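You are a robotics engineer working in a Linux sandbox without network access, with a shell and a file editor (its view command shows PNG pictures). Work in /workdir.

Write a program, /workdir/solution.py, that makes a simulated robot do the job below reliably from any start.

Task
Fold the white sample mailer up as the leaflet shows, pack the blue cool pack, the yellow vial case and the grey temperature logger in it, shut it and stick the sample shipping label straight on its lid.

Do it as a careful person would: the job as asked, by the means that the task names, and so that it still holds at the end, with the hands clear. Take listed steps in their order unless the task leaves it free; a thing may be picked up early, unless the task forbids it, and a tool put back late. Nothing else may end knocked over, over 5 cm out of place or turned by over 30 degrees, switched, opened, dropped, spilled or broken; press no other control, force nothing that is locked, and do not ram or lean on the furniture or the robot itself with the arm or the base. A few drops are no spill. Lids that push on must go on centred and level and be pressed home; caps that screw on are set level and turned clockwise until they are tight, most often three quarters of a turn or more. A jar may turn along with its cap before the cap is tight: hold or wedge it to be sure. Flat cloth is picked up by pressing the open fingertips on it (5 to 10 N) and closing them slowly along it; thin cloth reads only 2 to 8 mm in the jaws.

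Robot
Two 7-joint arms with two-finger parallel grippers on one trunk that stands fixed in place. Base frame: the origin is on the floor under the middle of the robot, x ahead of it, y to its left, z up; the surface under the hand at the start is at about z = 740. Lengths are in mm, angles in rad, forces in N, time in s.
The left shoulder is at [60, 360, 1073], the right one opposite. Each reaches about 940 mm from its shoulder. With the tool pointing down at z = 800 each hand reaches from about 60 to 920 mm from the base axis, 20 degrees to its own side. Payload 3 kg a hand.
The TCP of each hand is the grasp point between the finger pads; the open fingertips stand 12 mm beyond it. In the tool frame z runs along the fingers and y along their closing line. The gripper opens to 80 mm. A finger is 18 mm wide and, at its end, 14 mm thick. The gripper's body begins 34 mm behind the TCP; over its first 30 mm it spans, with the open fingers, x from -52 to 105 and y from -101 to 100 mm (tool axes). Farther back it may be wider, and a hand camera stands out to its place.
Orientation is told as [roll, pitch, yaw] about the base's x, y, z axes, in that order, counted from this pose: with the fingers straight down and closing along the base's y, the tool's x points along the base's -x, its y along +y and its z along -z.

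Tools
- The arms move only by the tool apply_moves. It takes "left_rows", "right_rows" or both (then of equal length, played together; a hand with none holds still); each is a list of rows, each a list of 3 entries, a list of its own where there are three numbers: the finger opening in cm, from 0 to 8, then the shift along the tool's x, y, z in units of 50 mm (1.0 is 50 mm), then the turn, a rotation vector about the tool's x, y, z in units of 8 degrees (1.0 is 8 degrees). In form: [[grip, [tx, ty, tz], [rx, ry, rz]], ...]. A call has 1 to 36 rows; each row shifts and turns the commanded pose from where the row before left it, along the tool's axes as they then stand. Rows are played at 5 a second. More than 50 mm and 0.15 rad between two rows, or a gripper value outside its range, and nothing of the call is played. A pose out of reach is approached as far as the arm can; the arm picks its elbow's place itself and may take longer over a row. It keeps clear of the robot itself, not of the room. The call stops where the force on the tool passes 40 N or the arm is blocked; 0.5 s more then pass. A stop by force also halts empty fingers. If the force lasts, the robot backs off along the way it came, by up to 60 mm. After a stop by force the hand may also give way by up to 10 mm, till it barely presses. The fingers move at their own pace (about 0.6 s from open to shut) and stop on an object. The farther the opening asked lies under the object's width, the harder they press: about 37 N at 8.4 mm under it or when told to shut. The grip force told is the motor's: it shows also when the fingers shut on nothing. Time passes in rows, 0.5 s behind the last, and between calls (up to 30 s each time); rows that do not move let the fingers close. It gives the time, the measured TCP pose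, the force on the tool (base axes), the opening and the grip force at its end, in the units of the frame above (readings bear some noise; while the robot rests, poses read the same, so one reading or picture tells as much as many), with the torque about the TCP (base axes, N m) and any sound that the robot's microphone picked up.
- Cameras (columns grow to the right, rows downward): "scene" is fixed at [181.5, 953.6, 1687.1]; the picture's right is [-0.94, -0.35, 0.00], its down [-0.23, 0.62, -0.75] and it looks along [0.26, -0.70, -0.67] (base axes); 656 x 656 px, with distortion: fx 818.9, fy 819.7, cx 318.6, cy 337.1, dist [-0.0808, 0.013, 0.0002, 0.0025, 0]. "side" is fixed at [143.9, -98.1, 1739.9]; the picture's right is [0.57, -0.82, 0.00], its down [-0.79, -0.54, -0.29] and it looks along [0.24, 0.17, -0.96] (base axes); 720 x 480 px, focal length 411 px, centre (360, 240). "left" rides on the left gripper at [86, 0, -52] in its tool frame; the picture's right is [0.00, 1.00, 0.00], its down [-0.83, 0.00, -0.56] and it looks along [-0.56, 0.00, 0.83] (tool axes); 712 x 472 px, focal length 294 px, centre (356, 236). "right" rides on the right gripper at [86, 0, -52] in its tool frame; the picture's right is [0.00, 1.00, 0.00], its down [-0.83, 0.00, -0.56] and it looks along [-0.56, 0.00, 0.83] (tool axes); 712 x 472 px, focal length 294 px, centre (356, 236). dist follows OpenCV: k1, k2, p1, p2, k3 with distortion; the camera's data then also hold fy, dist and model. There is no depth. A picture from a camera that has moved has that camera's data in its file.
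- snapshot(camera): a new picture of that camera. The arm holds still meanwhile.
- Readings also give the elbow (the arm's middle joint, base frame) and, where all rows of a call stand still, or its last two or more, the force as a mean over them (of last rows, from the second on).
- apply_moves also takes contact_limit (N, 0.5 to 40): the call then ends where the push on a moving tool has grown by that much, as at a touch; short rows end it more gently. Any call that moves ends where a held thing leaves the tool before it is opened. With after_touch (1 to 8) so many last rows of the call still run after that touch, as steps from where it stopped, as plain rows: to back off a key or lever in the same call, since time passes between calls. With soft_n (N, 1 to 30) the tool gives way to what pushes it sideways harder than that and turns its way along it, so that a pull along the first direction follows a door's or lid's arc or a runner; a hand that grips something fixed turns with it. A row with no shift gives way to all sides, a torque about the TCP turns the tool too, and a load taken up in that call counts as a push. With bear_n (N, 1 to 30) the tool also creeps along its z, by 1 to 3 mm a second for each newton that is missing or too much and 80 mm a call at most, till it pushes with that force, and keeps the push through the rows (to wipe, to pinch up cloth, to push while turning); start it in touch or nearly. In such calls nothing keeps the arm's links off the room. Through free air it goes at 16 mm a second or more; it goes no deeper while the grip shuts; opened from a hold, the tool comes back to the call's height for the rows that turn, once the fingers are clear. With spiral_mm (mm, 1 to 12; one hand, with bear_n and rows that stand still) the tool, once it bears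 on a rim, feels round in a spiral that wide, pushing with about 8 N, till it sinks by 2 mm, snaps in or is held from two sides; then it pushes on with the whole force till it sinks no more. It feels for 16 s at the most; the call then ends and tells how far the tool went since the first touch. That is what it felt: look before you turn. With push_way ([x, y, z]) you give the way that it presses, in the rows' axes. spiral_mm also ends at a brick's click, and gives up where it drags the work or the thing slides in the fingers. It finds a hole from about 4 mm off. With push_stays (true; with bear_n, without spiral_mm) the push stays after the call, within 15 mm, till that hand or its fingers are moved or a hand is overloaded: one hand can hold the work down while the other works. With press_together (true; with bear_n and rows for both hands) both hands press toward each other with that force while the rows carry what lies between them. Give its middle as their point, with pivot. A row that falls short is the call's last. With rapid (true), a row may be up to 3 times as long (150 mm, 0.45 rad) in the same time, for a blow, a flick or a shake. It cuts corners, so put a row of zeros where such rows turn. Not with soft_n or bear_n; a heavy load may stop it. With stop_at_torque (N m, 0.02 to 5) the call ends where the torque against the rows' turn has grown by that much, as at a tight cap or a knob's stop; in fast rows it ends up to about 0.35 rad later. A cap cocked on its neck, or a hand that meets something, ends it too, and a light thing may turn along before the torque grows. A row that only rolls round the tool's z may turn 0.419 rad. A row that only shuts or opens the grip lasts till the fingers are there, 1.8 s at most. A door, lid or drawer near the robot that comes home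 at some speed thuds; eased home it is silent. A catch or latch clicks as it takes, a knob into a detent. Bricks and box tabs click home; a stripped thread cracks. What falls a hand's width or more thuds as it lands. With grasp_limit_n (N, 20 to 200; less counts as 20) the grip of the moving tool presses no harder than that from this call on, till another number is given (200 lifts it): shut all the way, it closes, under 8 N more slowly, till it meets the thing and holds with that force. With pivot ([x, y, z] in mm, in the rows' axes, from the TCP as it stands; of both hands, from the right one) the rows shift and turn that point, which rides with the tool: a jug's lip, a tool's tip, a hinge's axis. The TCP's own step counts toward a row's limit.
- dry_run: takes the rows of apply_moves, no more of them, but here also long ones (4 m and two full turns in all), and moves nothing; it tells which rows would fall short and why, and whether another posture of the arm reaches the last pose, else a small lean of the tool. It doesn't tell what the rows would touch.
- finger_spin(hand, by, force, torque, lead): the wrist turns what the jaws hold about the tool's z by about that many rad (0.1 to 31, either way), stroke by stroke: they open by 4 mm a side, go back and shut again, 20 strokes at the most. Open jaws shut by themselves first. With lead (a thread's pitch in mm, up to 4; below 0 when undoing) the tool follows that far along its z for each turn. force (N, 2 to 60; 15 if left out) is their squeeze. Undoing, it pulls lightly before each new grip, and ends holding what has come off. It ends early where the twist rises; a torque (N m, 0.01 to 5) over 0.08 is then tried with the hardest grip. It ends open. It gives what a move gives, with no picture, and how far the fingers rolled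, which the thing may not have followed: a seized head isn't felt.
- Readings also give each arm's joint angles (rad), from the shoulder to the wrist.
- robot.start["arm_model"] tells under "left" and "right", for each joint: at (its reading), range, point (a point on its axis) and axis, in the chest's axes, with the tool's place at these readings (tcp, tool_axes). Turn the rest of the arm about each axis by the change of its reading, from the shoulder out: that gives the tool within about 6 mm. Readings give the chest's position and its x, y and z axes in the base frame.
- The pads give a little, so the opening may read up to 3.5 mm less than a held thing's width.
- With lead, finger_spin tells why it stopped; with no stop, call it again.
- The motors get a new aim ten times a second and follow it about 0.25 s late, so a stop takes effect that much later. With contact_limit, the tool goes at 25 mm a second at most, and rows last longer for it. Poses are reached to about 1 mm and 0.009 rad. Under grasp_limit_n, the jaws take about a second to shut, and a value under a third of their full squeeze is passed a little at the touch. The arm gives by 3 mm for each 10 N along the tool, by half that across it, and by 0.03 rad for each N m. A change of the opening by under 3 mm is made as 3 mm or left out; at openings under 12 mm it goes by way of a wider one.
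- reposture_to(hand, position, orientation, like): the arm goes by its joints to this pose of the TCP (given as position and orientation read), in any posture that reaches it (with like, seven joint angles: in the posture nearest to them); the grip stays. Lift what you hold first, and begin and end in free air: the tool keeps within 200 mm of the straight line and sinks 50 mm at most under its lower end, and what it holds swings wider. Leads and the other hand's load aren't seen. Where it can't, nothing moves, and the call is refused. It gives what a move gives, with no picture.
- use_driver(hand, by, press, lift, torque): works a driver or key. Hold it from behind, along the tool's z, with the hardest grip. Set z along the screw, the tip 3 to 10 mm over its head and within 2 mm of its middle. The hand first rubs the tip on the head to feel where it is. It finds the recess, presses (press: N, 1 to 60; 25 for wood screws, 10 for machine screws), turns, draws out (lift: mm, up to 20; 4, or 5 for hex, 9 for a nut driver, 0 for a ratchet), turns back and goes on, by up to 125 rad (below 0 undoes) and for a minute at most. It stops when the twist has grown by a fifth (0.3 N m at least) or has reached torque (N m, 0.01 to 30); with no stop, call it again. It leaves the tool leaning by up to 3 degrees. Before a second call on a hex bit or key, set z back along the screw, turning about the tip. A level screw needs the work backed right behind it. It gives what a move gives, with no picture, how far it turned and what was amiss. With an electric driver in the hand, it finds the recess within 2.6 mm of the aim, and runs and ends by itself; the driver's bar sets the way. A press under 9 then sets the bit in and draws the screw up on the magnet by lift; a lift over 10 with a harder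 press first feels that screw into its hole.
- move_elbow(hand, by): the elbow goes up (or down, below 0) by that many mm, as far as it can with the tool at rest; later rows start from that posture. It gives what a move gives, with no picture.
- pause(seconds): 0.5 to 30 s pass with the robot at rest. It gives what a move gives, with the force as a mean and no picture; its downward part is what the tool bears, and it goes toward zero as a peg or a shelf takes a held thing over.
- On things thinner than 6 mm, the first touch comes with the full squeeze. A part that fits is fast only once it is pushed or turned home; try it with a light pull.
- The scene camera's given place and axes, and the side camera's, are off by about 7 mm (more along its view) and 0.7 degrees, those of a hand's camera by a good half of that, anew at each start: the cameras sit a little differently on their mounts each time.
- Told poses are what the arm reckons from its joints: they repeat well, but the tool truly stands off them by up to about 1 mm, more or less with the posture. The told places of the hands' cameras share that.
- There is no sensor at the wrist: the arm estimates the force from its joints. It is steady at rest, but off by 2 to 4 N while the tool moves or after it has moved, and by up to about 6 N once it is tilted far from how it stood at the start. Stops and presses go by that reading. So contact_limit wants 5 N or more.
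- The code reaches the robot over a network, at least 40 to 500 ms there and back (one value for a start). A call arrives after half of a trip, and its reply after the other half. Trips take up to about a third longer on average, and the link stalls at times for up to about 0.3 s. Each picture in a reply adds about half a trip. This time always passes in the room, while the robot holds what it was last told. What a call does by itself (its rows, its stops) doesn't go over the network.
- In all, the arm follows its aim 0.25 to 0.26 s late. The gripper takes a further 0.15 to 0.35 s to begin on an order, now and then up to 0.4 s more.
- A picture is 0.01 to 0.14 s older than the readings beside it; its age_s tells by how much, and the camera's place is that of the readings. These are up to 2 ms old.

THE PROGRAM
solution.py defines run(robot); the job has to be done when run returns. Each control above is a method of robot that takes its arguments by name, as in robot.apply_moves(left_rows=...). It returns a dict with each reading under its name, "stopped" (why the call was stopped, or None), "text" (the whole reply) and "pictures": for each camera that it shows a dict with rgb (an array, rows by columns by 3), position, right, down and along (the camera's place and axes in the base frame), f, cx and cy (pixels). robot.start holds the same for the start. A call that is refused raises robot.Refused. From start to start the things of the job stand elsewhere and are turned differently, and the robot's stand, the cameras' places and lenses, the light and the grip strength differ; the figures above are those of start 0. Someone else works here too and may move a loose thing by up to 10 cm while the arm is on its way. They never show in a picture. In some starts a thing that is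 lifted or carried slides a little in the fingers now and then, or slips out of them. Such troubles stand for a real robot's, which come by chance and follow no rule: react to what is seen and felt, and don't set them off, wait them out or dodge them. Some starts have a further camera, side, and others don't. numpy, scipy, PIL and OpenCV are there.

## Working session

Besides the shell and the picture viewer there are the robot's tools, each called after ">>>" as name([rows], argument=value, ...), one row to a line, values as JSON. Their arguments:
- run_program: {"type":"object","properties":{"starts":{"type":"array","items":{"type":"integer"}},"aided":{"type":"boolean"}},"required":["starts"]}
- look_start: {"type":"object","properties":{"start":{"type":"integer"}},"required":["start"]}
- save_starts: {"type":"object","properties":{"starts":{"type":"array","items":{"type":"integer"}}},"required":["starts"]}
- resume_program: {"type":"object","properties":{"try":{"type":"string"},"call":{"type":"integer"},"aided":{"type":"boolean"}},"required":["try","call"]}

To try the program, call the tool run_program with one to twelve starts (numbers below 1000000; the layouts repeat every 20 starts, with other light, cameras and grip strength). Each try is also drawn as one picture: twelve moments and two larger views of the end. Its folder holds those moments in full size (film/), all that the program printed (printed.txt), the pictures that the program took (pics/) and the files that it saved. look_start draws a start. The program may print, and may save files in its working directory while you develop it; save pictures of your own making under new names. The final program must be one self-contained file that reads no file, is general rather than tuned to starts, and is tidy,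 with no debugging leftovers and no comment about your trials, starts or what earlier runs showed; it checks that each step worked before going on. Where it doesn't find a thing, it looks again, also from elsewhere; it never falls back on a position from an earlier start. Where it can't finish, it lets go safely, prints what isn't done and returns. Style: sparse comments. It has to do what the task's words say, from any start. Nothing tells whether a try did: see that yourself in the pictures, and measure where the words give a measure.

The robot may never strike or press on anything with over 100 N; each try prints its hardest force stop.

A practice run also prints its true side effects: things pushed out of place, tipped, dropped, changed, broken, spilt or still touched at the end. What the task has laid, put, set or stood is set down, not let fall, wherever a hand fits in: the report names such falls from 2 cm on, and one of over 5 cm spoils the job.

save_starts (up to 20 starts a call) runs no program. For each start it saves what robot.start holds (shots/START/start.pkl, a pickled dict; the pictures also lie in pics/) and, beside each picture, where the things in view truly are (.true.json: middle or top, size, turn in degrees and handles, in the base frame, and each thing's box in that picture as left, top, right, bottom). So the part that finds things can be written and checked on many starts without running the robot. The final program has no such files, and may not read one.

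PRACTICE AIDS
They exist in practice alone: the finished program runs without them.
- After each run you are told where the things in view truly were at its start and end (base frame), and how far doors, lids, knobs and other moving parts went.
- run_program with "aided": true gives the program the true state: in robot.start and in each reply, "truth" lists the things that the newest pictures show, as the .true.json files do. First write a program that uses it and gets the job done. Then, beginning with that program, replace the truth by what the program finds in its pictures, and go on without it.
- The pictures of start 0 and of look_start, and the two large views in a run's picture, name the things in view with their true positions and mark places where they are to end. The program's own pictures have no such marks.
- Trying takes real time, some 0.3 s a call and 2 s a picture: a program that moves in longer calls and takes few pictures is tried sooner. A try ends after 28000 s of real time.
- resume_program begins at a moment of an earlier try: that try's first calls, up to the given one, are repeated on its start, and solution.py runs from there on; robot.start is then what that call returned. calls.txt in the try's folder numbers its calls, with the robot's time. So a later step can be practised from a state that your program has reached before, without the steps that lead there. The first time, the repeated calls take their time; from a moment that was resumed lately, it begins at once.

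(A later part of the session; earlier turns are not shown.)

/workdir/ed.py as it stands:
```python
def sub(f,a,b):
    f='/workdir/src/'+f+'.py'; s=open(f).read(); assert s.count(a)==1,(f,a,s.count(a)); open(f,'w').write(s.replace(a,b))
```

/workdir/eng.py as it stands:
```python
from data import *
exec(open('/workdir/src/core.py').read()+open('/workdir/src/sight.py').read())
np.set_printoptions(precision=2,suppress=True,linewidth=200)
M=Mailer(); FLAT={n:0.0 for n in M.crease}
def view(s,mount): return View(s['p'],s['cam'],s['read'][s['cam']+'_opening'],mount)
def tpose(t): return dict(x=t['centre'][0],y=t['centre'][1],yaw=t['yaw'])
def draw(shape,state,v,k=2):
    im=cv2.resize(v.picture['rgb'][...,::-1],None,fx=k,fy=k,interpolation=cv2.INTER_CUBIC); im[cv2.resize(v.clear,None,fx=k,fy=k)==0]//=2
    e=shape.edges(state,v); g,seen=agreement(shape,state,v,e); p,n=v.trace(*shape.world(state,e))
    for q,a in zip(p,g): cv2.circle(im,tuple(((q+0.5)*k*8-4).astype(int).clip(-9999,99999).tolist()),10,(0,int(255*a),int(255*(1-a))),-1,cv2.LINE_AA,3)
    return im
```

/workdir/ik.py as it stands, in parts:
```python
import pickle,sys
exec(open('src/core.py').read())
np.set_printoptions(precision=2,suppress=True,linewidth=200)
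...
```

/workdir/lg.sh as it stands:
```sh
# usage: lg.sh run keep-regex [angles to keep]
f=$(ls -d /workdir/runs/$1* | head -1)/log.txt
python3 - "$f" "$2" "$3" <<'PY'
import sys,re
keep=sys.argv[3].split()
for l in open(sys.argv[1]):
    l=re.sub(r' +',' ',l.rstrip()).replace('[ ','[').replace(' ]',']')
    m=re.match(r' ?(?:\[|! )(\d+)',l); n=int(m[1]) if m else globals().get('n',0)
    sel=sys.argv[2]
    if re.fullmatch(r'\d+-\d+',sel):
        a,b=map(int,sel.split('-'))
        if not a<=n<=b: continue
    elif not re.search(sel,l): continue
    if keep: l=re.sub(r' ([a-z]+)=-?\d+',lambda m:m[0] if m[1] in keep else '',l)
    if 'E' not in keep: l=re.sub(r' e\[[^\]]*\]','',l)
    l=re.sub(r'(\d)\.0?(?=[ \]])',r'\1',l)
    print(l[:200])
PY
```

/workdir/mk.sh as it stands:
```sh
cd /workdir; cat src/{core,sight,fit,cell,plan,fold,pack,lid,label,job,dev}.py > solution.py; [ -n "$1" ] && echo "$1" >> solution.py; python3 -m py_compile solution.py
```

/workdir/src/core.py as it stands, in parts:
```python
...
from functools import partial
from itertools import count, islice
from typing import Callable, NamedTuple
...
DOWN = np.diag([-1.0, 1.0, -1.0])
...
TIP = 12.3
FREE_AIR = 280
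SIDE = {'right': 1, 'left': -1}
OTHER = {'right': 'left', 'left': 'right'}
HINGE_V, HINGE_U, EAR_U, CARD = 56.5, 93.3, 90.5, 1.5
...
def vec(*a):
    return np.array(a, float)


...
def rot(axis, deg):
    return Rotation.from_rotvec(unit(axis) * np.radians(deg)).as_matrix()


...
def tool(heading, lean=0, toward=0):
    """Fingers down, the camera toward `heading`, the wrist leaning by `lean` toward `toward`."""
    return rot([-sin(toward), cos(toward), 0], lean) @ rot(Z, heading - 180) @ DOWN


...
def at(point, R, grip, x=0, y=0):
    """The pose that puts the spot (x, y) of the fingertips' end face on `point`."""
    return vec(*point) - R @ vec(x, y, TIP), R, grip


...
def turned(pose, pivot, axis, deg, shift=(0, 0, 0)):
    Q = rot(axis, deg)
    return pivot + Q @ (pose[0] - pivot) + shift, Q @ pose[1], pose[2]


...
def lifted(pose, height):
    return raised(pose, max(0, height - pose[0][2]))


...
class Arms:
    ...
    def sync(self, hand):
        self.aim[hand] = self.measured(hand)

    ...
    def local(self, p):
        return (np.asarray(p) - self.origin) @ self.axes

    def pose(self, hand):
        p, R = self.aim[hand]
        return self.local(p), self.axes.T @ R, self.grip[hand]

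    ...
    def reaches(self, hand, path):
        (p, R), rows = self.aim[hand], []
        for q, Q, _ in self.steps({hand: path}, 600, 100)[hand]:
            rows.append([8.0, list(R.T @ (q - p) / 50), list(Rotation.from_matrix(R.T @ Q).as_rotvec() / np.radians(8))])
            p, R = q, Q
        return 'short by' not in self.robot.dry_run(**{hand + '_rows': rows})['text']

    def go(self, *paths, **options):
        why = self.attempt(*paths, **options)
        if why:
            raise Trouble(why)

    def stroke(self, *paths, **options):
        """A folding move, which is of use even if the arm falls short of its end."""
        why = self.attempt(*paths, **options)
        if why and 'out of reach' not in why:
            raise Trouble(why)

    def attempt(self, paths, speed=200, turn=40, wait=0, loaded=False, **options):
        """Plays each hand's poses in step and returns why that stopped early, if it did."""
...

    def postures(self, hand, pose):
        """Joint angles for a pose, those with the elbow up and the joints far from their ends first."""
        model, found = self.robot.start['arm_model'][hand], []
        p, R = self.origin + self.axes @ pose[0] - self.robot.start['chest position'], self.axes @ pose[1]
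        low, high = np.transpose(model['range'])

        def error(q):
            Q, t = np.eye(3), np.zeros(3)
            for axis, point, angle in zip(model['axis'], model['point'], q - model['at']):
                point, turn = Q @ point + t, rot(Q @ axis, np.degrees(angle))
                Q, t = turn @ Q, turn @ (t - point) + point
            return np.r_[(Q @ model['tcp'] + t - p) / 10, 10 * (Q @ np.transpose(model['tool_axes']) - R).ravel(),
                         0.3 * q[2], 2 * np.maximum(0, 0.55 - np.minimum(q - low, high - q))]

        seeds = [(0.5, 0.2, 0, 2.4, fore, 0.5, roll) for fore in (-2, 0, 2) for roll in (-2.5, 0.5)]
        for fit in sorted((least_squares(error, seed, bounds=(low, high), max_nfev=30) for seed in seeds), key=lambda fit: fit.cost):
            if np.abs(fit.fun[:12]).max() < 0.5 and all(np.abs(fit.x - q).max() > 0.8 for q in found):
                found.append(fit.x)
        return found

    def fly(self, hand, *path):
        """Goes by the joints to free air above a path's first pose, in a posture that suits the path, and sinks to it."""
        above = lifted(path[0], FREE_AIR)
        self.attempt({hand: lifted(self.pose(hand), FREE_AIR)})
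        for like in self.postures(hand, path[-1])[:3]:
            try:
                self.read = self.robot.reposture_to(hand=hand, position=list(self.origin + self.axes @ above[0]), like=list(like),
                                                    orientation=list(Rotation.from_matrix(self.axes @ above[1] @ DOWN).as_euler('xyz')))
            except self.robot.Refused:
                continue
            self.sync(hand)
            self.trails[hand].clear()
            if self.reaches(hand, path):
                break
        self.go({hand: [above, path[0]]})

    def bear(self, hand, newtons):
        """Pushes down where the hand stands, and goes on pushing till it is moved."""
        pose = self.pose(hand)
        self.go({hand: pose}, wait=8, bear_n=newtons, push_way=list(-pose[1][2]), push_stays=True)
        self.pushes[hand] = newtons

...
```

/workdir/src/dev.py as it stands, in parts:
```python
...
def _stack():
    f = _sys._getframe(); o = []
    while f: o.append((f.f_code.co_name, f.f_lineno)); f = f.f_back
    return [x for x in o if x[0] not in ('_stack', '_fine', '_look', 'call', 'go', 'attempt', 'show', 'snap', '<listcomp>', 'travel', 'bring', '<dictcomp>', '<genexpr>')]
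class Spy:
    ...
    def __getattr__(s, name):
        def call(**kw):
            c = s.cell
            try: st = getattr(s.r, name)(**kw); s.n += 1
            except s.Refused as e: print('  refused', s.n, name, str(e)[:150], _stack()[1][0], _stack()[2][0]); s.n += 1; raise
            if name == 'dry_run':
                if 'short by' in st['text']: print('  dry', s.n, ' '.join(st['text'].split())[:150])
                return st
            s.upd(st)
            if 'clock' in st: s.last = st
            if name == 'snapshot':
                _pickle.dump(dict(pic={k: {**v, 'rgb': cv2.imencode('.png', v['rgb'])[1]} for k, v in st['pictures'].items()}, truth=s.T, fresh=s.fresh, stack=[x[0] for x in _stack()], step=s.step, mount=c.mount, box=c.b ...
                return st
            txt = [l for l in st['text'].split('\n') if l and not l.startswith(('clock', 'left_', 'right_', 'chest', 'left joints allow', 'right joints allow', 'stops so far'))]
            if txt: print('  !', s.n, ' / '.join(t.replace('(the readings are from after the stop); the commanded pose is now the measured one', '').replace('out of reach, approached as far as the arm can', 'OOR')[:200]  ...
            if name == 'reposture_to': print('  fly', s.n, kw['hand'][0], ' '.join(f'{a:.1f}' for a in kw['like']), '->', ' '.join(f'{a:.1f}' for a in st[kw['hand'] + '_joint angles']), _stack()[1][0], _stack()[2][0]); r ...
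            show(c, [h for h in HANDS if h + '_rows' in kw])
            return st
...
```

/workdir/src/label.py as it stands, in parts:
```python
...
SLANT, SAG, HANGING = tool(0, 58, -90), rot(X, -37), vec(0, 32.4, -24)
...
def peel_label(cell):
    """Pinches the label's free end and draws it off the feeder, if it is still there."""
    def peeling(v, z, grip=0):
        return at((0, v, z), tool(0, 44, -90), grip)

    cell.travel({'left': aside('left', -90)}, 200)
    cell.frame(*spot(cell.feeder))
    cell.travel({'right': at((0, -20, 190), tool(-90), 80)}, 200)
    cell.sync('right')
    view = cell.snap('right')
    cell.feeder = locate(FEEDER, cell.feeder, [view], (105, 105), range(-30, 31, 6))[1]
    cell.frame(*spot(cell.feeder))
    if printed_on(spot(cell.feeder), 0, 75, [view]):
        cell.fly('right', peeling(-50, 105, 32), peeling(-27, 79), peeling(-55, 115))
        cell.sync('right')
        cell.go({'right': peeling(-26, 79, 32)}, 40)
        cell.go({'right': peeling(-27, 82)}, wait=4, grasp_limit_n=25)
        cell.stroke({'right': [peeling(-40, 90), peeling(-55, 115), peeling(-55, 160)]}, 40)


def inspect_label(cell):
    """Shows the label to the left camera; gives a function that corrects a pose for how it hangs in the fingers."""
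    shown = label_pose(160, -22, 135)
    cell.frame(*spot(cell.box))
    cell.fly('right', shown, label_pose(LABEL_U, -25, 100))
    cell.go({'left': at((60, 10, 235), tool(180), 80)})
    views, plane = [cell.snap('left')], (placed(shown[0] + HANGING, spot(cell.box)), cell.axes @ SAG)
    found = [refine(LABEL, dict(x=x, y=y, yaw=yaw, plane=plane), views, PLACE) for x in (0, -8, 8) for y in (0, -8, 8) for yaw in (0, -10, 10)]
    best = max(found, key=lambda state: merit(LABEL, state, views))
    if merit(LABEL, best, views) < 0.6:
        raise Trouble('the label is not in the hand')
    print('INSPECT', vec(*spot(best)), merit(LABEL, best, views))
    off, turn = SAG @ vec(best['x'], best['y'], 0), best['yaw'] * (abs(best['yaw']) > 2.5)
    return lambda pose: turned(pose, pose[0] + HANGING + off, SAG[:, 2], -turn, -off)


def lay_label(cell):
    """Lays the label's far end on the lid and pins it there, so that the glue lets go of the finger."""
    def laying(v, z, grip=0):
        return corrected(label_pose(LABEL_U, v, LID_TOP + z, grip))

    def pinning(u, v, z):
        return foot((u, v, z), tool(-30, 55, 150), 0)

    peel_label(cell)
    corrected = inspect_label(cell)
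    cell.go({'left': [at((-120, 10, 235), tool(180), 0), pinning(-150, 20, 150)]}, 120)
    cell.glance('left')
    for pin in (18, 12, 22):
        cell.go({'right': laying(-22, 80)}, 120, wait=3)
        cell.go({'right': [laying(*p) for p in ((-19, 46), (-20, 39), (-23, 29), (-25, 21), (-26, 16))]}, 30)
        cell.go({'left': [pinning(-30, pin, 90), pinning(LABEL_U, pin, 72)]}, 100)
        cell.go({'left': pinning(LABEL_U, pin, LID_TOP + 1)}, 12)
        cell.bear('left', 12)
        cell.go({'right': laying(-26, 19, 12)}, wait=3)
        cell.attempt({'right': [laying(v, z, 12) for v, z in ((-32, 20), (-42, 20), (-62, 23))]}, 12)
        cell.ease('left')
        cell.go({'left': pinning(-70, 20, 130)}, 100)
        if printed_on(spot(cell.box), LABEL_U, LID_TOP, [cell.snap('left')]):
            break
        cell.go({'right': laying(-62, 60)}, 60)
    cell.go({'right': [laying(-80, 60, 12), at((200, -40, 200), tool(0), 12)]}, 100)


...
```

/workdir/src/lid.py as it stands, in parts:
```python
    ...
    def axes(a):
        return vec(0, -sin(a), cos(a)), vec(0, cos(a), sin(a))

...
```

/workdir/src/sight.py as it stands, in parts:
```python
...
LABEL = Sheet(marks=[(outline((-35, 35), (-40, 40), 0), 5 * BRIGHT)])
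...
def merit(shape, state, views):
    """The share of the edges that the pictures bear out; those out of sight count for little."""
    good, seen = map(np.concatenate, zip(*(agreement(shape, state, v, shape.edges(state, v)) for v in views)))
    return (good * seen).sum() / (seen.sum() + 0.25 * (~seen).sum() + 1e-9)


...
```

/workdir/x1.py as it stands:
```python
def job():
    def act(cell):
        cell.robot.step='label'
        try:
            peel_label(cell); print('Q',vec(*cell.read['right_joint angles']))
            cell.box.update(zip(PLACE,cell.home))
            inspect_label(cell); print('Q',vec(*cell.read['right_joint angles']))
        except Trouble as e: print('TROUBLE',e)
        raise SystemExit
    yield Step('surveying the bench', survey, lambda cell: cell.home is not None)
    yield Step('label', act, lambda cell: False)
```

```bash
cd /workdir; cp -r src old/src_078; python3 - <<'E'
from ed import sub
s=open('src/core.py').read()
a=s.index("    def fly(self"); b=s.index("    def bear(self")
s=s[:a]+'''    def swing(self, hand, pose, like):
        """Goes to a pose by the joints, if there is a way."""
        orientation = Rotation.from_matrix(self.axes @ pose[1] @ DOWN).as_euler('xyz')
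        try:
            self.read = self.robot.reposture_to(hand=hand, position=list(self.origin + self.axes @ pose[0]), orientation=list(orientation), like=list(like))
        except self.robot.Refused:
            return False
        self.sync(hand)
        self.trails[hand].clear()
        return True

    def fly(self, hand, *path):
        """Swings to free air above a path's first pose, in a posture that suits the path, and sinks to it."""
        self.attempt({hand: lifted(self.pose(hand), FREE_AIR)})
        above, upright = lifted(path[0], FREE_AIR), (self.pose(hand)[0], self.axes.T @ DOWN)
        for like in self.postures(hand, path[-1])[:3]:
            arrived = self.swing(hand, above, like) or self.swing(hand, upright, AT_EASE) and self.swing(hand, above, like)
            if arrived and self.reaches(hand, path):
                break
        self.go({hand: [above, path[0]]})

'''+s[b:]
s=s.replace("FREE_AIR = 280\n","FREE_AIR = 280\nAT_EASE = (0, 0, 0, 2.3, 0, 0.85, 0)\n")
open('src/core.py','w').write(s)
sub('label',"""        cell.go({'right': peeling(-26, 79, 32)}, 40)
        cell.go({'right': peeling(-27, 82)}, wait=4, grasp_limit_n=25)
        cell.stroke({'right': [peeling(-40, 90), peeling(-55, 115), peeling(-55, 160)]}, 40)""",
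"""        cell.go({'right': peeling(-23, 76, 32)}, 40)
        cell.go({'right': [peeling(*p) for p in ((-24, 77.5, 24), (-25.5, 80.5, 16), (-27, 83, 8), (-28, 85))]}, 4, wait=4, grasp_limit_n=25)
        cell.stroke({'right': [peeling(-40, 93), peeling(-55, 115), peeling(-55, 160)]}, 40)""")
sub('label',"peeling(-50, 105, 32), peeling(-27, 79), peeling(-55, 115))","peeling(-50, 102, 32), peeling(-23, 76), peeling(-55, 115))")
sub('label',"cell.go({'left': at((60, 10, 235), tool(180), 80)})","cell.go({'left': [at((0, 40, 260), tool(120), 80), at((160, 40, 250), tool(90), 80)]})")
sub('label',"""    off, turn = SAG @ vec(best['x'], best['y'], 0), best['yaw'] * (abs(best['yaw']) > 2.5)
    return lambda pose: turned(pose, pose[0] + HANGING + off, SAG[:, 2], -turn, -off)""","""    off = SAG @ vec(best['x'], best['y'], 0)
    return lambda pose: turned(pose, pose[0] + HANGING + off, SAG[:, 2], -best['yaw'], -off)""")
sub('label',"cell.go({'left': [at((-120, 10, 235), tool(180), 0), pinning(-150, 20, 150)]}, 120)","cell.go({'left': [at((-120, 20, 250), tool(180), 0), pinning(-150, 20, 150)]}, 150)")
E
sed -i "s/_stack()\[1\]\[0\], _stack()\[2\]\[0\])/_stack()[2][0], _stack()[3][0])/g; s/if x\[0\] not in ('_stack',/if x[0] not in ('_stack', 'swing', 'stroke',/" src/dev.py; sed -i "s/_stack()\[2\]\[0\], _stack()\[3\]\[0\])/_stack()[1][0], _stack()[2][0])/g" src/dev.py; bash mk.sh "$(cat x1.py)"
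```

```text
(no output)
```

>>> run_program(starts=[5,12,14], aided=true)

```text
start 5: the program ran to its end; ended at 72 s after 38 calls; force stops 0; side effects: wm label is still touched; picture: runs/079_start5/film.png
truly, at the start (base frame, mm): white sample mailer middle [409.0, -113.0, 741.0], turned -84.0 degrees; blue cool pack middle [373.0, 233.0, 748.0], turned -92.0 degrees; white sample mailer inside top [413.0, -113.0, 743.0], turned -84.0 degrees; yellow vial case middle [599.0, 146.0, 749.0], turned 143.0 degrees; grey temperature logger middle [414.0, -431.0, 748.0], turned 45.0 degrees; sample shipping label middle [504.0, -383.0, 815.0], turned -67.0 degrees; white sample mailer left back ear middle [480.0, 10.0, 741.0], turned to 0.0 degrees (shut 90.0, open 0.0); white sample mailer left lid wing middle [567.0, 8.0, 741.0], turned to 0.0 degrees (shut 90.0, open 0.0); white sample mailer left wall top middle [392.0, 41.0, 741.0], turned to 0.0 degrees (shut 90.0, open 0.0); white sample mailer left outer wall middle [395.0, 9.0, 741.0], turned to -0.0 degrees (shut 90.0, open 0.0); white sample mailer left inner wall middle [388.0, 72.0, 741.0], turned to 0.0 degrees (shut 90.0, open 0.0); white sample mailer back wall middle [494.0, -104.0, 741.0], turned to -0.0 degrees (shut 90.0, open 0.0); label feeder middle [544.0, -367.0, 777.0], turned -67.0 degrees; white sample mailer lid middle [577.0, -95.0, 741.0], turned to -0.0 degrees (shut 90.0, open 0.0); white sample mailer left front ear middle [313.0, -8.0, 741.0], turned to -0.0 degrees (shut 90.0, open 0.0); white sample mailer tuck flap middle [657.0, -86.0, 741.0], turned to -0.0 degrees (shut 90.0, open 0.0)
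truly, at the end (base frame, mm): white sample mailer middle [409.0, -113.0, 741.0], turned -84.0 degrees; blue cool pack middle [373.0, 233.0, 748.0], turned -92.0 degrees; white sample mailer inside top [413.0, -113.0, 743.0], turned -84.0 degrees; yellow vial case middle [599.0, 146.0, 749.0], turned 143.0 degrees; grey temperature logger middle [414.0, -431.0, 748.0], turned 45.0 degrees; sample shipping label middle [514.0, -238.0, 989.0], turned -78.0 degrees; white sample mailer left inner wall middle [388.0, 72.0, 741.0], turned to 0.0 degrees (shut 90.0, open 0.0); white sample mailer left wall top middle [392.0, 41.0, 741.0], turned to 0.0 degrees (shut 90.0, open 0.0); white sample mailer left back ear middle [480.0, 10.0, 741.0], turned to 0.0 degrees (shut 90.0, open 0.0); label feeder middle [544.0, -367.0, 777.0], turned -67.0 degrees; white sample mailer right back ear middle [505.0, -218.0, 741.0], turned to 0.0 degrees (shut 90.0, open 0.0); white sample mailer left outer wall middle [395.0, 9.0, 741.0], turned to -0.0 degrees (shut 90.0, open 0.0); white sample mailer right outer wall middle [422.0, -235.0, 741.0], turned to -0.0 degrees (shut 90.0, open 0.0); white sample mailer right wall top middle [425.0, -267.0, 741.0], turned to 0.0 degrees (shut 90.0, open 0.0); white sample mailer right inner wall middle [429.0, -299.0, 741.0], turned to 0.0 degrees (shut 90.0, open 0.0); white sample mailer left lid wing middle [567.0, 8.0, 741.0], turned to 0.0 degrees (shut 90.0, open 0.0)
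truly, parts that move: white sample mailer left back ear turns from 90 (shut) to 0 (open) degrees: 0 at the start, 0 to 0 on the way, 0 at the end; white sample mailer left lid wing turns from 90 (shut) to 0 (open) degrees: 0 at the start, 0 to 0 on the way, 0 at the end; white sample mailer left wall top turns from 90 (shut) to 0 (open) degrees: 0 at the start, 0 to 0 on the way, 0 at the end; white sample mailer left outer wall turns from 90 (shut) to 0 (open) degrees: -0 at the start, -0 to -0 on the way, -0 at the end; white sample mailer left inner wall turns from 90 (shut) to 0 (open) degrees: 0 at the start, 0 to 0 on the way, 0 at the end; white sample mailer back wall turns from 90 (shut) to 0 (open) degrees: -0 at the start, -0 to -0 on the way, -0 at the end; white sample mailer lid turns from 90 (shut) to 0 (open) degrees: -0 at the start, -0 to -0 on the way, -0 at the end; white sample mailer left front ear turns from 90 (shut) to 0 (open) degrees: -0 at the start, -0 to -0 on the way, -0 at the end

start 12: the program ran to its end; ended at 102 s after 37 calls; force stops 0; side effects: wm label is still touched; picture: runs/079_start12/film.png
truly, at the start (base frame, mm): white sample mailer middle [388.0, -9.0, 741.0], turned -87.0 degrees; blue cool pack middle [393.0, 365.0, 748.0], turned -131.0 degrees; white sample mailer inside top [392.0, -9.0, 743.0], turned -87.0 degrees; yellow vial case middle [517.0, 300.0, 749.0], turned 43.0 degrees; grey temperature logger middle [356.0, -286.0, 748.0], turned -38.0 degrees; sample shipping label middle [507.0, -257.0, 815.0], turned -81.0 degrees; label feeder middle [549.0, -250.0, 777.0], turned -81.0 degrees; mailer leaflet middle [791.0, 142.0, 873.0], turned -92.0 degrees; white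 sample mailer right lid wing middle [563.0, -104.0, 741.0], turned to 0.0 degrees (shut 90.0, open 0.0); white sample mailer right back ear middle [478.0, -120.0, 741.0], turned to 0.0 degrees (shut 90.0, open 0.0); white sample mailer right inner wall middle [397.0, -195.0, 741.0], turned to 0.0 degrees (shut 90.0, open 0.0); white sample mailer right wall top middle [395.0, -164.0, 741.0], turned to 0.0 degrees (shut 90.0, open 0.0); white sample mailer right outer wall middle [394.0, -131.0, 741.0], turned to -0.0 degrees (shut 90.0, open 0.0); white sample mailer left lid wing middle [553.0, 102.0, 741.0], turned to 0.0 degrees (shut 90.0, open 0.0); white sample mailer lid middle [557.0, -1.0, 741.0], turned to -0.0 degrees (shut 90.0, open 0.0); white sample mailer left back ear middle [466.0, 110.0, 741.0], turned to 0.0 degrees (shut 90.0, open 0.0)
truly, at the end (base frame, mm): white sample mailer middle [388.0, -9.0, 741.0], turned -87.0 degrees; blue cool pack middle [393.0, 365.0, 748.0], turned -131.0 degrees; white sample mailer inside top [392.0, -9.0, 743.0], turned -87.0 degrees; yellow vial case middle [517.0, 300.0, 749.0], turned 43.0 degrees; grey temperature logger middle [356.0, -286.0, 748.0], turned -38.0 degrees; sample shipping label middle [484.0, 29.0, 856.0], turned -90.0 degrees; white sample mailer back wall middle [474.0, -5.0, 741.0], turned to -0.0 degrees (shut 90.0, open 0.0); white sample mailer left back ear middle [466.0, 110.0, 741.0], turned to 0.0 degrees (shut 90.0, open 0.0); white sample mailer left outer wall middle [382.0, 113.0, 741.0], turned to -0.0 degrees (shut 90.0, open 0.0); white sample mailer lid middle [557.0, -1.0, 741.0], turned to -0.0 degrees (shut 90.0, open 0.0); white sample mailer left lid wing middle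 [553.0, 102.0, 741.0], turned to 0.0 degrees (shut 90.0, open 0.0); white sample mailer left wall top middle [380.0, 146.0, 741.0], turned to 0.0 degrees (shut 90.0, open 0.0); white sample mailer front wall middle [303.0, -13.0, 741.0], turned to 0.0 degrees (shut 90.0, open 0.0); white sample mailer right back ear middle [478.0, -120.0, 741.0], turned to 0.0 degrees (shut 90.0, open 0.0); white sample mailer left inner wall middle [379.0, 177.0, 741.0], turned to 0.0 degrees (shut 90.0, open 0.0); white sample mailer left front ear middle [298.0, 102.0, 741.0], turned to -0.0 degrees (shut 90.0, open 0.0)
truly, parts that move: white sample mailer right lid wing turns from 90 (shut) to 0 (open) degrees: 0 at the start, 0 to 0 on the way, 0 at the end; white sample mailer right back ear turns from 90 (shut) to 0 (open) degrees: 0 at the start, 0 to 0 on the way, 0 at the end; white sample mailer right inner wall turns from 90 (shut) to 0 (open) degrees: 0 at the start, 0 to 0 on the way, 0 at the end; white sample mailer right wall top turns from 90 (shut) to 0 (open) degrees: 0 at the start, 0 to 0 on the way, 0 at the end; white sample mailer right outer wall turns from 90 (shut) to 0 (open) degrees: -0 at the start, -0 to -0 on the way, -0 at the end; white sample mailer left lid wing turns from 90 (shut) to 0 (open) degrees: 0 at the start, 0 to 0 on the way, 0 at the end; white sample mailer lid turns from 90 (shut) to 0 (open) degrees: -0 at the start, -0 to -0 on the way, -0 at the end; white sample mailer left back ear turns from 90 (shut) to 0 (open) degrees: 0 at the start, 0 to 0 on the way, 0 at the end

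start 14: the program ran to its end; ended at 73 s after 37 calls; force stops 0; side effects: wm label is still touched; picture: runs/079_start14/film.png
truly, at the start (base frame, mm): white sample mailer middle [459.0, -130.0, 741.0], turned -94.0 degrees; blue cool pack middle [487.0, 257.0, 748.0], turned 22.0 degrees; white sample mailer inside top [463.0, -130.0, 743.0], turned -94.0 degrees; yellow vial case middle [668.0, 120.0, 749.0], turned 42.0 degrees; grey temperature logger middle [394.0, -423.0, 748.0], turned 53.0 degrees; sample shipping label middle [602.0, -366.0, 815.0], turned -66.0 degrees; white sample mailer left inner wall middle [472.0, 57.0, 741.0], turned to 0.0 degrees (shut 90.0, open 0.0); white sample mailer left wall top middle [470.0, 25.0, 741.0], turned to 0.0 degrees (shut 90.0, open 0.0); white sample mailer left outer wall middle [467.0, -7.0, 741.0], turned to -0.0 degrees (shut 90.0, open 0.0); white sample mailer left back ear middle [551.0, -21.0, 741.0], turned to 0.0 degrees (shut 90.0, open 0.0); white sample mailer left front ear middle [383.0, -9.0, 741.0], turned to -0.0 degrees (shut 90.0, open 0.0); white sample mailer right inner wall middle [445.0, -316.0, 741.0], turned to 0.0 degrees (shut 90.0, open 0.0); white sample mailer left lid wing middle [636.0, -39.0, 741.0], turned to 0.0 degrees (shut 90.0, open 0.0); white sample mailer right wall top middle [447.0, -284.0, 741.0], turned to 0.0 degrees (shut 90.0, open 0.0); white sample mailer back wall middle [544.0, -136.0, 741.0], turned to -0.0 degrees (shut 90.0, open 0.0); white sample mailer right outer wall middle [450.0, -252.0, 741.0], turned to -0.0 degrees (shut 90.0, open 0.0)
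truly, at the end (base frame, mm): white sample mailer middle [459.0, -130.0, 741.0], turned -94.0 degrees; blue cool pack middle [487.0, 257.0, 748.0], turned 22.0 degrees; white sample mailer inside top [463.0, -130.0, 743.0], turned -94.0 degrees; yellow vial case middle [668.0, 120.0, 749.0], turned 42.0 degrees; grey temperature logger middle [394.0, -423.0, 748.0], turned 53.0 degrees; sample shipping label middle [524.0, -116.0, 859.0], turned -90.0 degrees; white sample mailer back wall middle [544.0, -136.0, 741.0], turned to -0.0 degrees (shut 90.0, open 0.0); white sample mailer left outer wall middle [467.0, -7.0, 741.0], turned to -0.0 degrees (shut 90.0, open 0.0); white sample mailer left back ear middle [551.0, -21.0, 741.0], turned to 0.0 degrees (shut 90.0, open 0.0); white sample mailer front wall middle [374.0, -123.0, 741.0], turned to 0.0 degrees (shut 90.0, open 0.0); white sample mailer lid middle [628.0, -142.0, 741.0], turned to -0.0 degrees (shut 90.0, open 0.0); white sample mailer right back ear middle [534.0, -250.0, 741.0], turned to 0.0 degrees (shut 90.0, open 0.0); white sample mailer right outer wall middle [450.0, -252.0, 741.0], turned to -0.0 degrees (shut 90.0, open 0.0); white sample mailer left wall top middle [470.0, 25.0, 741.0], turned to 0.0 degrees (shut 90.0, open 0.0); white sample mailer left front ear middle [383.0, -9.0, 741.0], turned to -0.0 degrees (shut 90.0, open 0.0); white sample mailer left lid wing middle [636.0, -39.0, 741.0], turned to 0.0 degrees (shut 90.0, open 0.0)
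truly, parts that move: white sample mailer left inner wall turns from 90 (shut) to 0 (open) degrees: 0 at the start, 0 to 0 on the way, 0 at the end; white sample mailer left wall top turns from 90 (shut) to 0 (open) degrees: 0 at the start, 0 to 0 on the way, 0 at the end; white sample mailer left outer wall turns from 90 (shut) to 0 (open) degrees: -0 at the start, -0 to -0 on the way, -0 at the end; white sample mailer left back ear turns from 90 (shut) to 0 (open) degrees: 0 at the start, 0 to 0 on the way, 0 at the end; white sample mailer left front ear turns from 90 (shut) to 0 (open) degrees: -0 at the start, -0 to -0 on the way, -0 at the end; white sample mailer right inner wall turns from 90 (shut) to 0 (open) degrees: 0 at the start, 0 to 0 on the way, 0 at the end; white sample mailer left lid wing turns from 90 (shut) to 0 (open) degrees: 0 at the start, 0 to 0 on the way, 0 at the end; white sample mailer right wall top turns from 90 (shut) to 0 (open) degrees: 0 at the start, 0 to 0 on the way, 0 at the end
```

```bash
cd /workdir; for s in 5 12 14; do ./lg.sh 079_start$s "21-40" | sed 's/| box[^L]*LAB/LAB/' | cut -c1-150; done
```

```text
[21 t=48 fly:301] r[1.2 -20.6 279.7] F[2 0 -2] g80 LAB[0.8 -1.3 75] y-0 t0 z[74 76]
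 refused 21 reposture_to it found no way there; nothing moved peel_label act
 fly 23 r 0 0 0 2.3 0 0.8 0 -> -0.1 -0.3 0 2.5 0 0.9 -0.1 peel_label act
 refused 23 reposture_to it found no way there; nothing moved peel_label act
 fly 25 r 1.4 -0.4 -1.6 2.7 2.4 0.2 1.6 -> 1 -0.7 -1 2.6 2.4 -0.4 1.7 peel_label act
[27 t=56 fly:307] r[-0.5 -57.5 112.3] F[-2 1 -1] g32 LAB[0.8 -1.3 75] y-0 t0 z[74 76]
[28 t=58 peel_label:1440] r[0.5 -32 84.3] F[0 1 0] g32 LAB[0.8 -1.3 75] y-0 t0 z[74 76]
[29 t=64 peel_label:1441] r[0.8 -36 93.8] F[-1 1 6] g0 LAB[0.5 -25.1 101] y-0 t88 z[75 128]
[30 t=67 peel_label:1442] r[0.3 -63.7 168.2] F[-1 -1 -2] g0 LAB[0.3 -35.9 136] y-0 t50 z[106 167]
Q [1.1 -0.4 -1.3 2.7 2.4 0.1 1.7]
[31 t=68 fly:301] r[501.8 -108.1 279.2] F[0 0 -2] g0 LAB[491 -82.8 247] y23 t51 z[216 277]
 refused 31 reposture_to it found no way there; nothing moved inspect_label act
 refused 32 reposture_to it found no way there; nothing moved inspect_label act
 refused 33 reposture_to it found no way there; nothing moved inspect_label act
 refused 34 reposture_to it found no way there; nothing moved inspect_label act
 refused 35 reposture_to it found no way there; nothing moved inspect_label act
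 refused 36 reposture_to it found no way there; nothing moved inspect_label act
 ! 38 right hand OOR: row 5 (row 5: joint 5, 7 at its end (1 is at the shoulder); short by 27 mm and 0.035 rad)
[38 t=72 fly:307] Jr5:-0.02 r[337.8 -70.7 278] F[0 -1 -1] g0 LAB[333 -40.8 249] y12 t45 z[220 277]
TROUBLE out of reach, approached as far as the arm can: row 5 (row 5: joint 5, 7 at its end (1 is at the shoulder); short by 27 mm and 0.035 rad)
[21 t=55 fly:301] r[-1.8 -19.2 280.7] F[0 1 -1] g80 LAB[0 0.6 75] y-0 t0 z[74 76]
 fly 22 r 2.1 1 -1.4 2.8 2.5 0.6 -3 -> 2.6 0.9 -2 2.9 1.8 0.5 -2.6 peel_label act
[24 t=66 fly:307] r[-0.3 -58.7 110.2] F[0 1 0] g32 LAB[0 0.6 75] y-0 t0 z[74 76]
[25 t=67 peel_label:1440] r[0.4 -31.8 85] F[1 1 1] g32 LAB[0 0.6 75] y-0 t0 z[74 76]
[26 t=73 peel_label:1441] r[-0.1 -36.7 94.5] F[1 0 2] g0 LAB[0.4 -9.6 95] y-0 t53 z[74 116]
[27 t=77 peel_label:1442] r[0 -63 169.5] F[1 1 0] g0 LAB[0.3 -34.9 137] y-0 t50 z[107 168]
Q [2.3 0.9 -1.6 2.9 2.4 0.5 -3]
[28 t=78 fly:301] r[456.5 -34.4 280.4] F[1 1 0] g0 LAB[452 -6.9 248] y9 t50 z[217 279]
 refused 28 reposture_to it found no way there; nothing moved inspect_label act
 refused 29 reposture_to it found no way there; nothing moved inspect_label act
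 refused 30 reposture_to it found no way there; nothing moved inspect_label act
 fly 32 r 0 0 0 2.3 0 0.8 0 -> 0.2 -0.4 0.1 2.6 0 0.9 0.2 inspect_label act
 fly 33 r 2 1 -1 2 -0.8 0.3 0.6 -> 2.5 0.6 -1.7 2.5 -1.1 0.2 0.4 inspect_label act
[35 t=95 fly:307] r[160.9 -31.1 141.5] F[1 2 1] g0 LAB[161 5.1 116] y0 t36 z[92 139]
[36 t=101 inspect_label:1450] l[160 40.6 261.7] F[-1 -1 1] g80 LAB[161 5.1 116] y0 t37 z[92 140]
INSPECT [0.7 4.7 -0.1] 0.8469559146118941
Q [2.2 1.1 -1.4 2.4 -1.1 -0.1 0.8]
[21 t=46 fly:301] r[-1.1 -22.5 281.3] F[-1 0 0] g80 LAB[1.3 -1.8 75] y-0 t0 z[74 76]
 fly 22 r -1.6 1 1.1 2.4 -2.3 0.2 -0.5 -> -1.7 0.3 1.4 2.3 -2.2 -0.4 -0.1 peel_label act
[24 t=52 fly:307] r[-0.3 -59.1 110.3] F[1 1 0] g32 LAB[1.3 -1.8 75] y-0 t0 z[74 76]
[25 t=54 peel_label:1440] r[0.8 -31.1 84.8] F[1 -2 -1] g32 LAB[1.3 -1.8 75] y-0 t0 z[74 76]
[26 t=60 peel_label:1441] r[-0 -35.8 93.8] F[1 3 -1] g0 LAB[0.8 -0.4 85] y-0 t0 z[75 95]
[27 t=63 peel_label:1442] r[0.6 -63.1 168.6] F[0 -1 0] g0 LAB[1.4 -38 139] y-0 t50 z[109 170]
Q [-1.6 0.7 1.2 2.4 -2.4 0 -0.2]
[28 t=64 fly:301] r[436.2 21.4 280] F[1 2 0] g0 LAB[427 44.4 250] y24 t51 z[219 281]
 refused 28 reposture_to it found no way there; nothing moved inspect_label act
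 refused 29 reposture_to it found no way there; nothing moved inspect_label act
 refused 30 reposture_to it found no way there; nothing moved inspect_label act
 refused 31 reposture_to it found no way there; nothing moved inspect_label act
 refused 32 reposture_to it found no way there; nothing moved inspect_label act
 refused 33 reposture_to it found no way there; nothing moved inspect_label act
[35 t=67 fly:307] r[159.7 -32.4 141.5] F[0 1 -1] g0 LAB[160 -0.6 118] y0 t37 z[94 142]
[36 t=73 inspect_label:1450] l[159.3 41.7 261.5] F[-1 -2 1] g80 LAB[161 -0.6 119] y0 t37 z[95 143]
TROUBLE the label is not in the hand
```

```bash
cd /workdir; python3 t12.py 079
```

```text
runs/079_start12/shot0037.pkl [ 0.71  4.66 -0.1 ] 0.85 truth [1.   5.04 1.9 ] 0.0 37
runs/079_start14/shot0037.pkl [ 0.33 -0.57  0.01] 0.59 truth [ 1.   -1.36  0.83] 0.0 37
```

View /workdir/v/a.png

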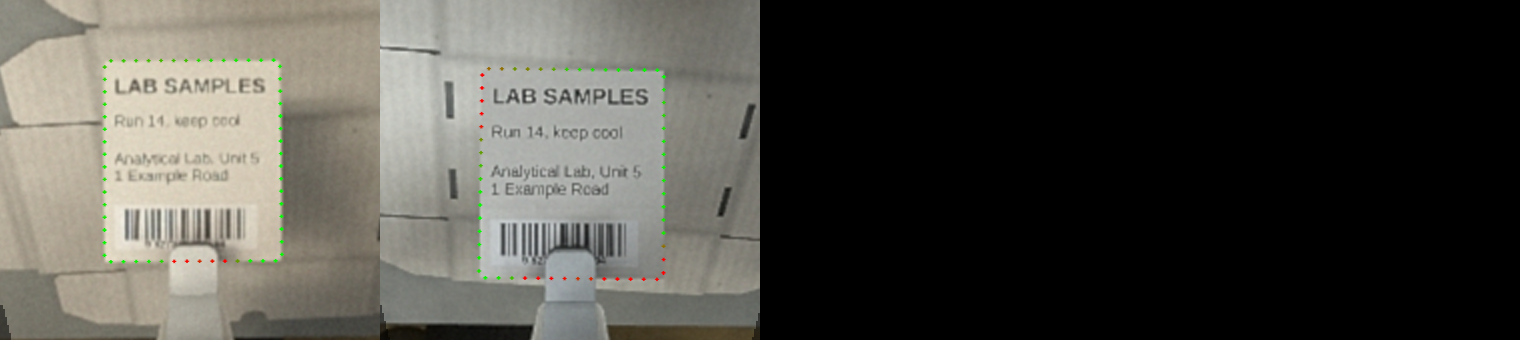

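```bash
cd /workdir; python3 - <<'E'
from ed import sub
s=open('src/core.py').read()
a=s.index("    def postures(self"); b=s.index("    def bear(self")
s=s[:a]+'''    def pose_at(self, hand, angles):
        model, R, p = self.robot.start['arm_model'][hand], np.eye(3), np.zeros(3)
        for axis, point, angle in zip(model['axis'], model['point'], angles - model['at']):
            point, turn = R @ point + p, rot(R @ axis, np.degrees(angle))
            R, p = turn @ R, turn @ (p - point) + point
        return self.local(R @ model['tcp'] + p + self.robot.start['chest position']), self.axes.T @ R @ np.transpose(model['tool_axes']), self.grip[hand]

    def postures(self, hand, pose):
        """Joint angles for a pose, those with the elbow up and the joints far from their ends first."""
        def error(q):
            p, R, _ = self.pose_at(hand, q)
            return np.r_[(p - pose[0]) / 10, 10 * (R - pose[1]).ravel(), 0.3 * q[2], 2 * np.maximum(0, 0.55 - np.minimum(q - low, high - q))]

        (low, high), found = np.transpose(self.robot.start['arm_model'][hand]['range']), []
        seeds = [(0.5, 0.2, 0, 2.4, fore, 0.5, roll) for fore in (-2, 0, 2) for roll in (-2.5, 0.5)]
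        for fit in sorted((least_squares(error, seed, bounds=(low, high), max_nfev=30) for seed in seeds), key=lambda fit: fit.cost):
            if np.abs(fit.fun[:12]).max() < 0.5 and all(np.abs(fit.x - q).max() > 0.8 for q in found):
                found.append(fit.x)
        return found

    def swing(self, hand, pose, like, halvings):
        """Goes to a pose by the joints; a way that is refused is tried in two halves."""
        orientation = Rotation.from_matrix(self.axes @ pose[1] @ DOWN).as_euler('xyz')
        try:
            self.read = self.robot.reposture_to(hand=hand, position=list(self.origin + self.axes @ pose[0]), orientation=list(orientation), like=list(like))
        except self.robot.Refused:
            half = (like + self.read[hand + '_joint angles']) / 2
            midway = (self.pose(hand)[0] + pose[0]) / 2, *self.pose_at(hand, half)[1:]
            return halvings > 0 and self.swing(hand, midway, half, halvings - 1) and self.swing(hand, pose, like, halvings - 1)
        self.sync(hand)
        self.trails[hand].clear()
        return True

    def fly(self, hand, *path):
        """Swings to free air above a path's first pose, in a posture that suits the path, and sinks to it."""
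        self.attempt({hand: lifted(self.pose(hand), FREE_AIR)})
        above, likes = lifted(path[0], FREE_AIR), self.postures(hand, path[-1])[:3]
        for halvings, like in product((0, 2), likes):
            if self.swing(hand, above, like, halvings) and self.reaches(hand, path):
                break
        self.go({hand: [above, path[0]]})

'''+s[b:]
s=s.replace("AT_EASE = (0, 0, 0, 2.3, 0, 0.85, 0)\n","").replace("import count, islice","import count, islice, product")
open('src/core.py','w').write(s)
sub('label',"""        cell.go({'right': [peeling(*p) for p in ((-24, 77.5, 24), (-25.5, 80.5, 16), (-27, 83, 8), (-28, 85))]}, 4, wait=4, grasp_limit_n=25)
        cell.stroke({'right': [peeling(-40, 93),""","""        cell.go({'right': peeling(-24, 77, 15)}, wait=2)
        cell.go({'right': peeling(-28, 84)}, wait=4, grasp_limit_n=25)
        cell.stroke({'right': [peeling(-40, 92),""")
sub('label',"merit(LABEL, best, views) < 0.6","merit(LABEL, best, views) < 0.5")
E
bash mk.sh "$(cat x1.py)"
```

```text
(no output)
```

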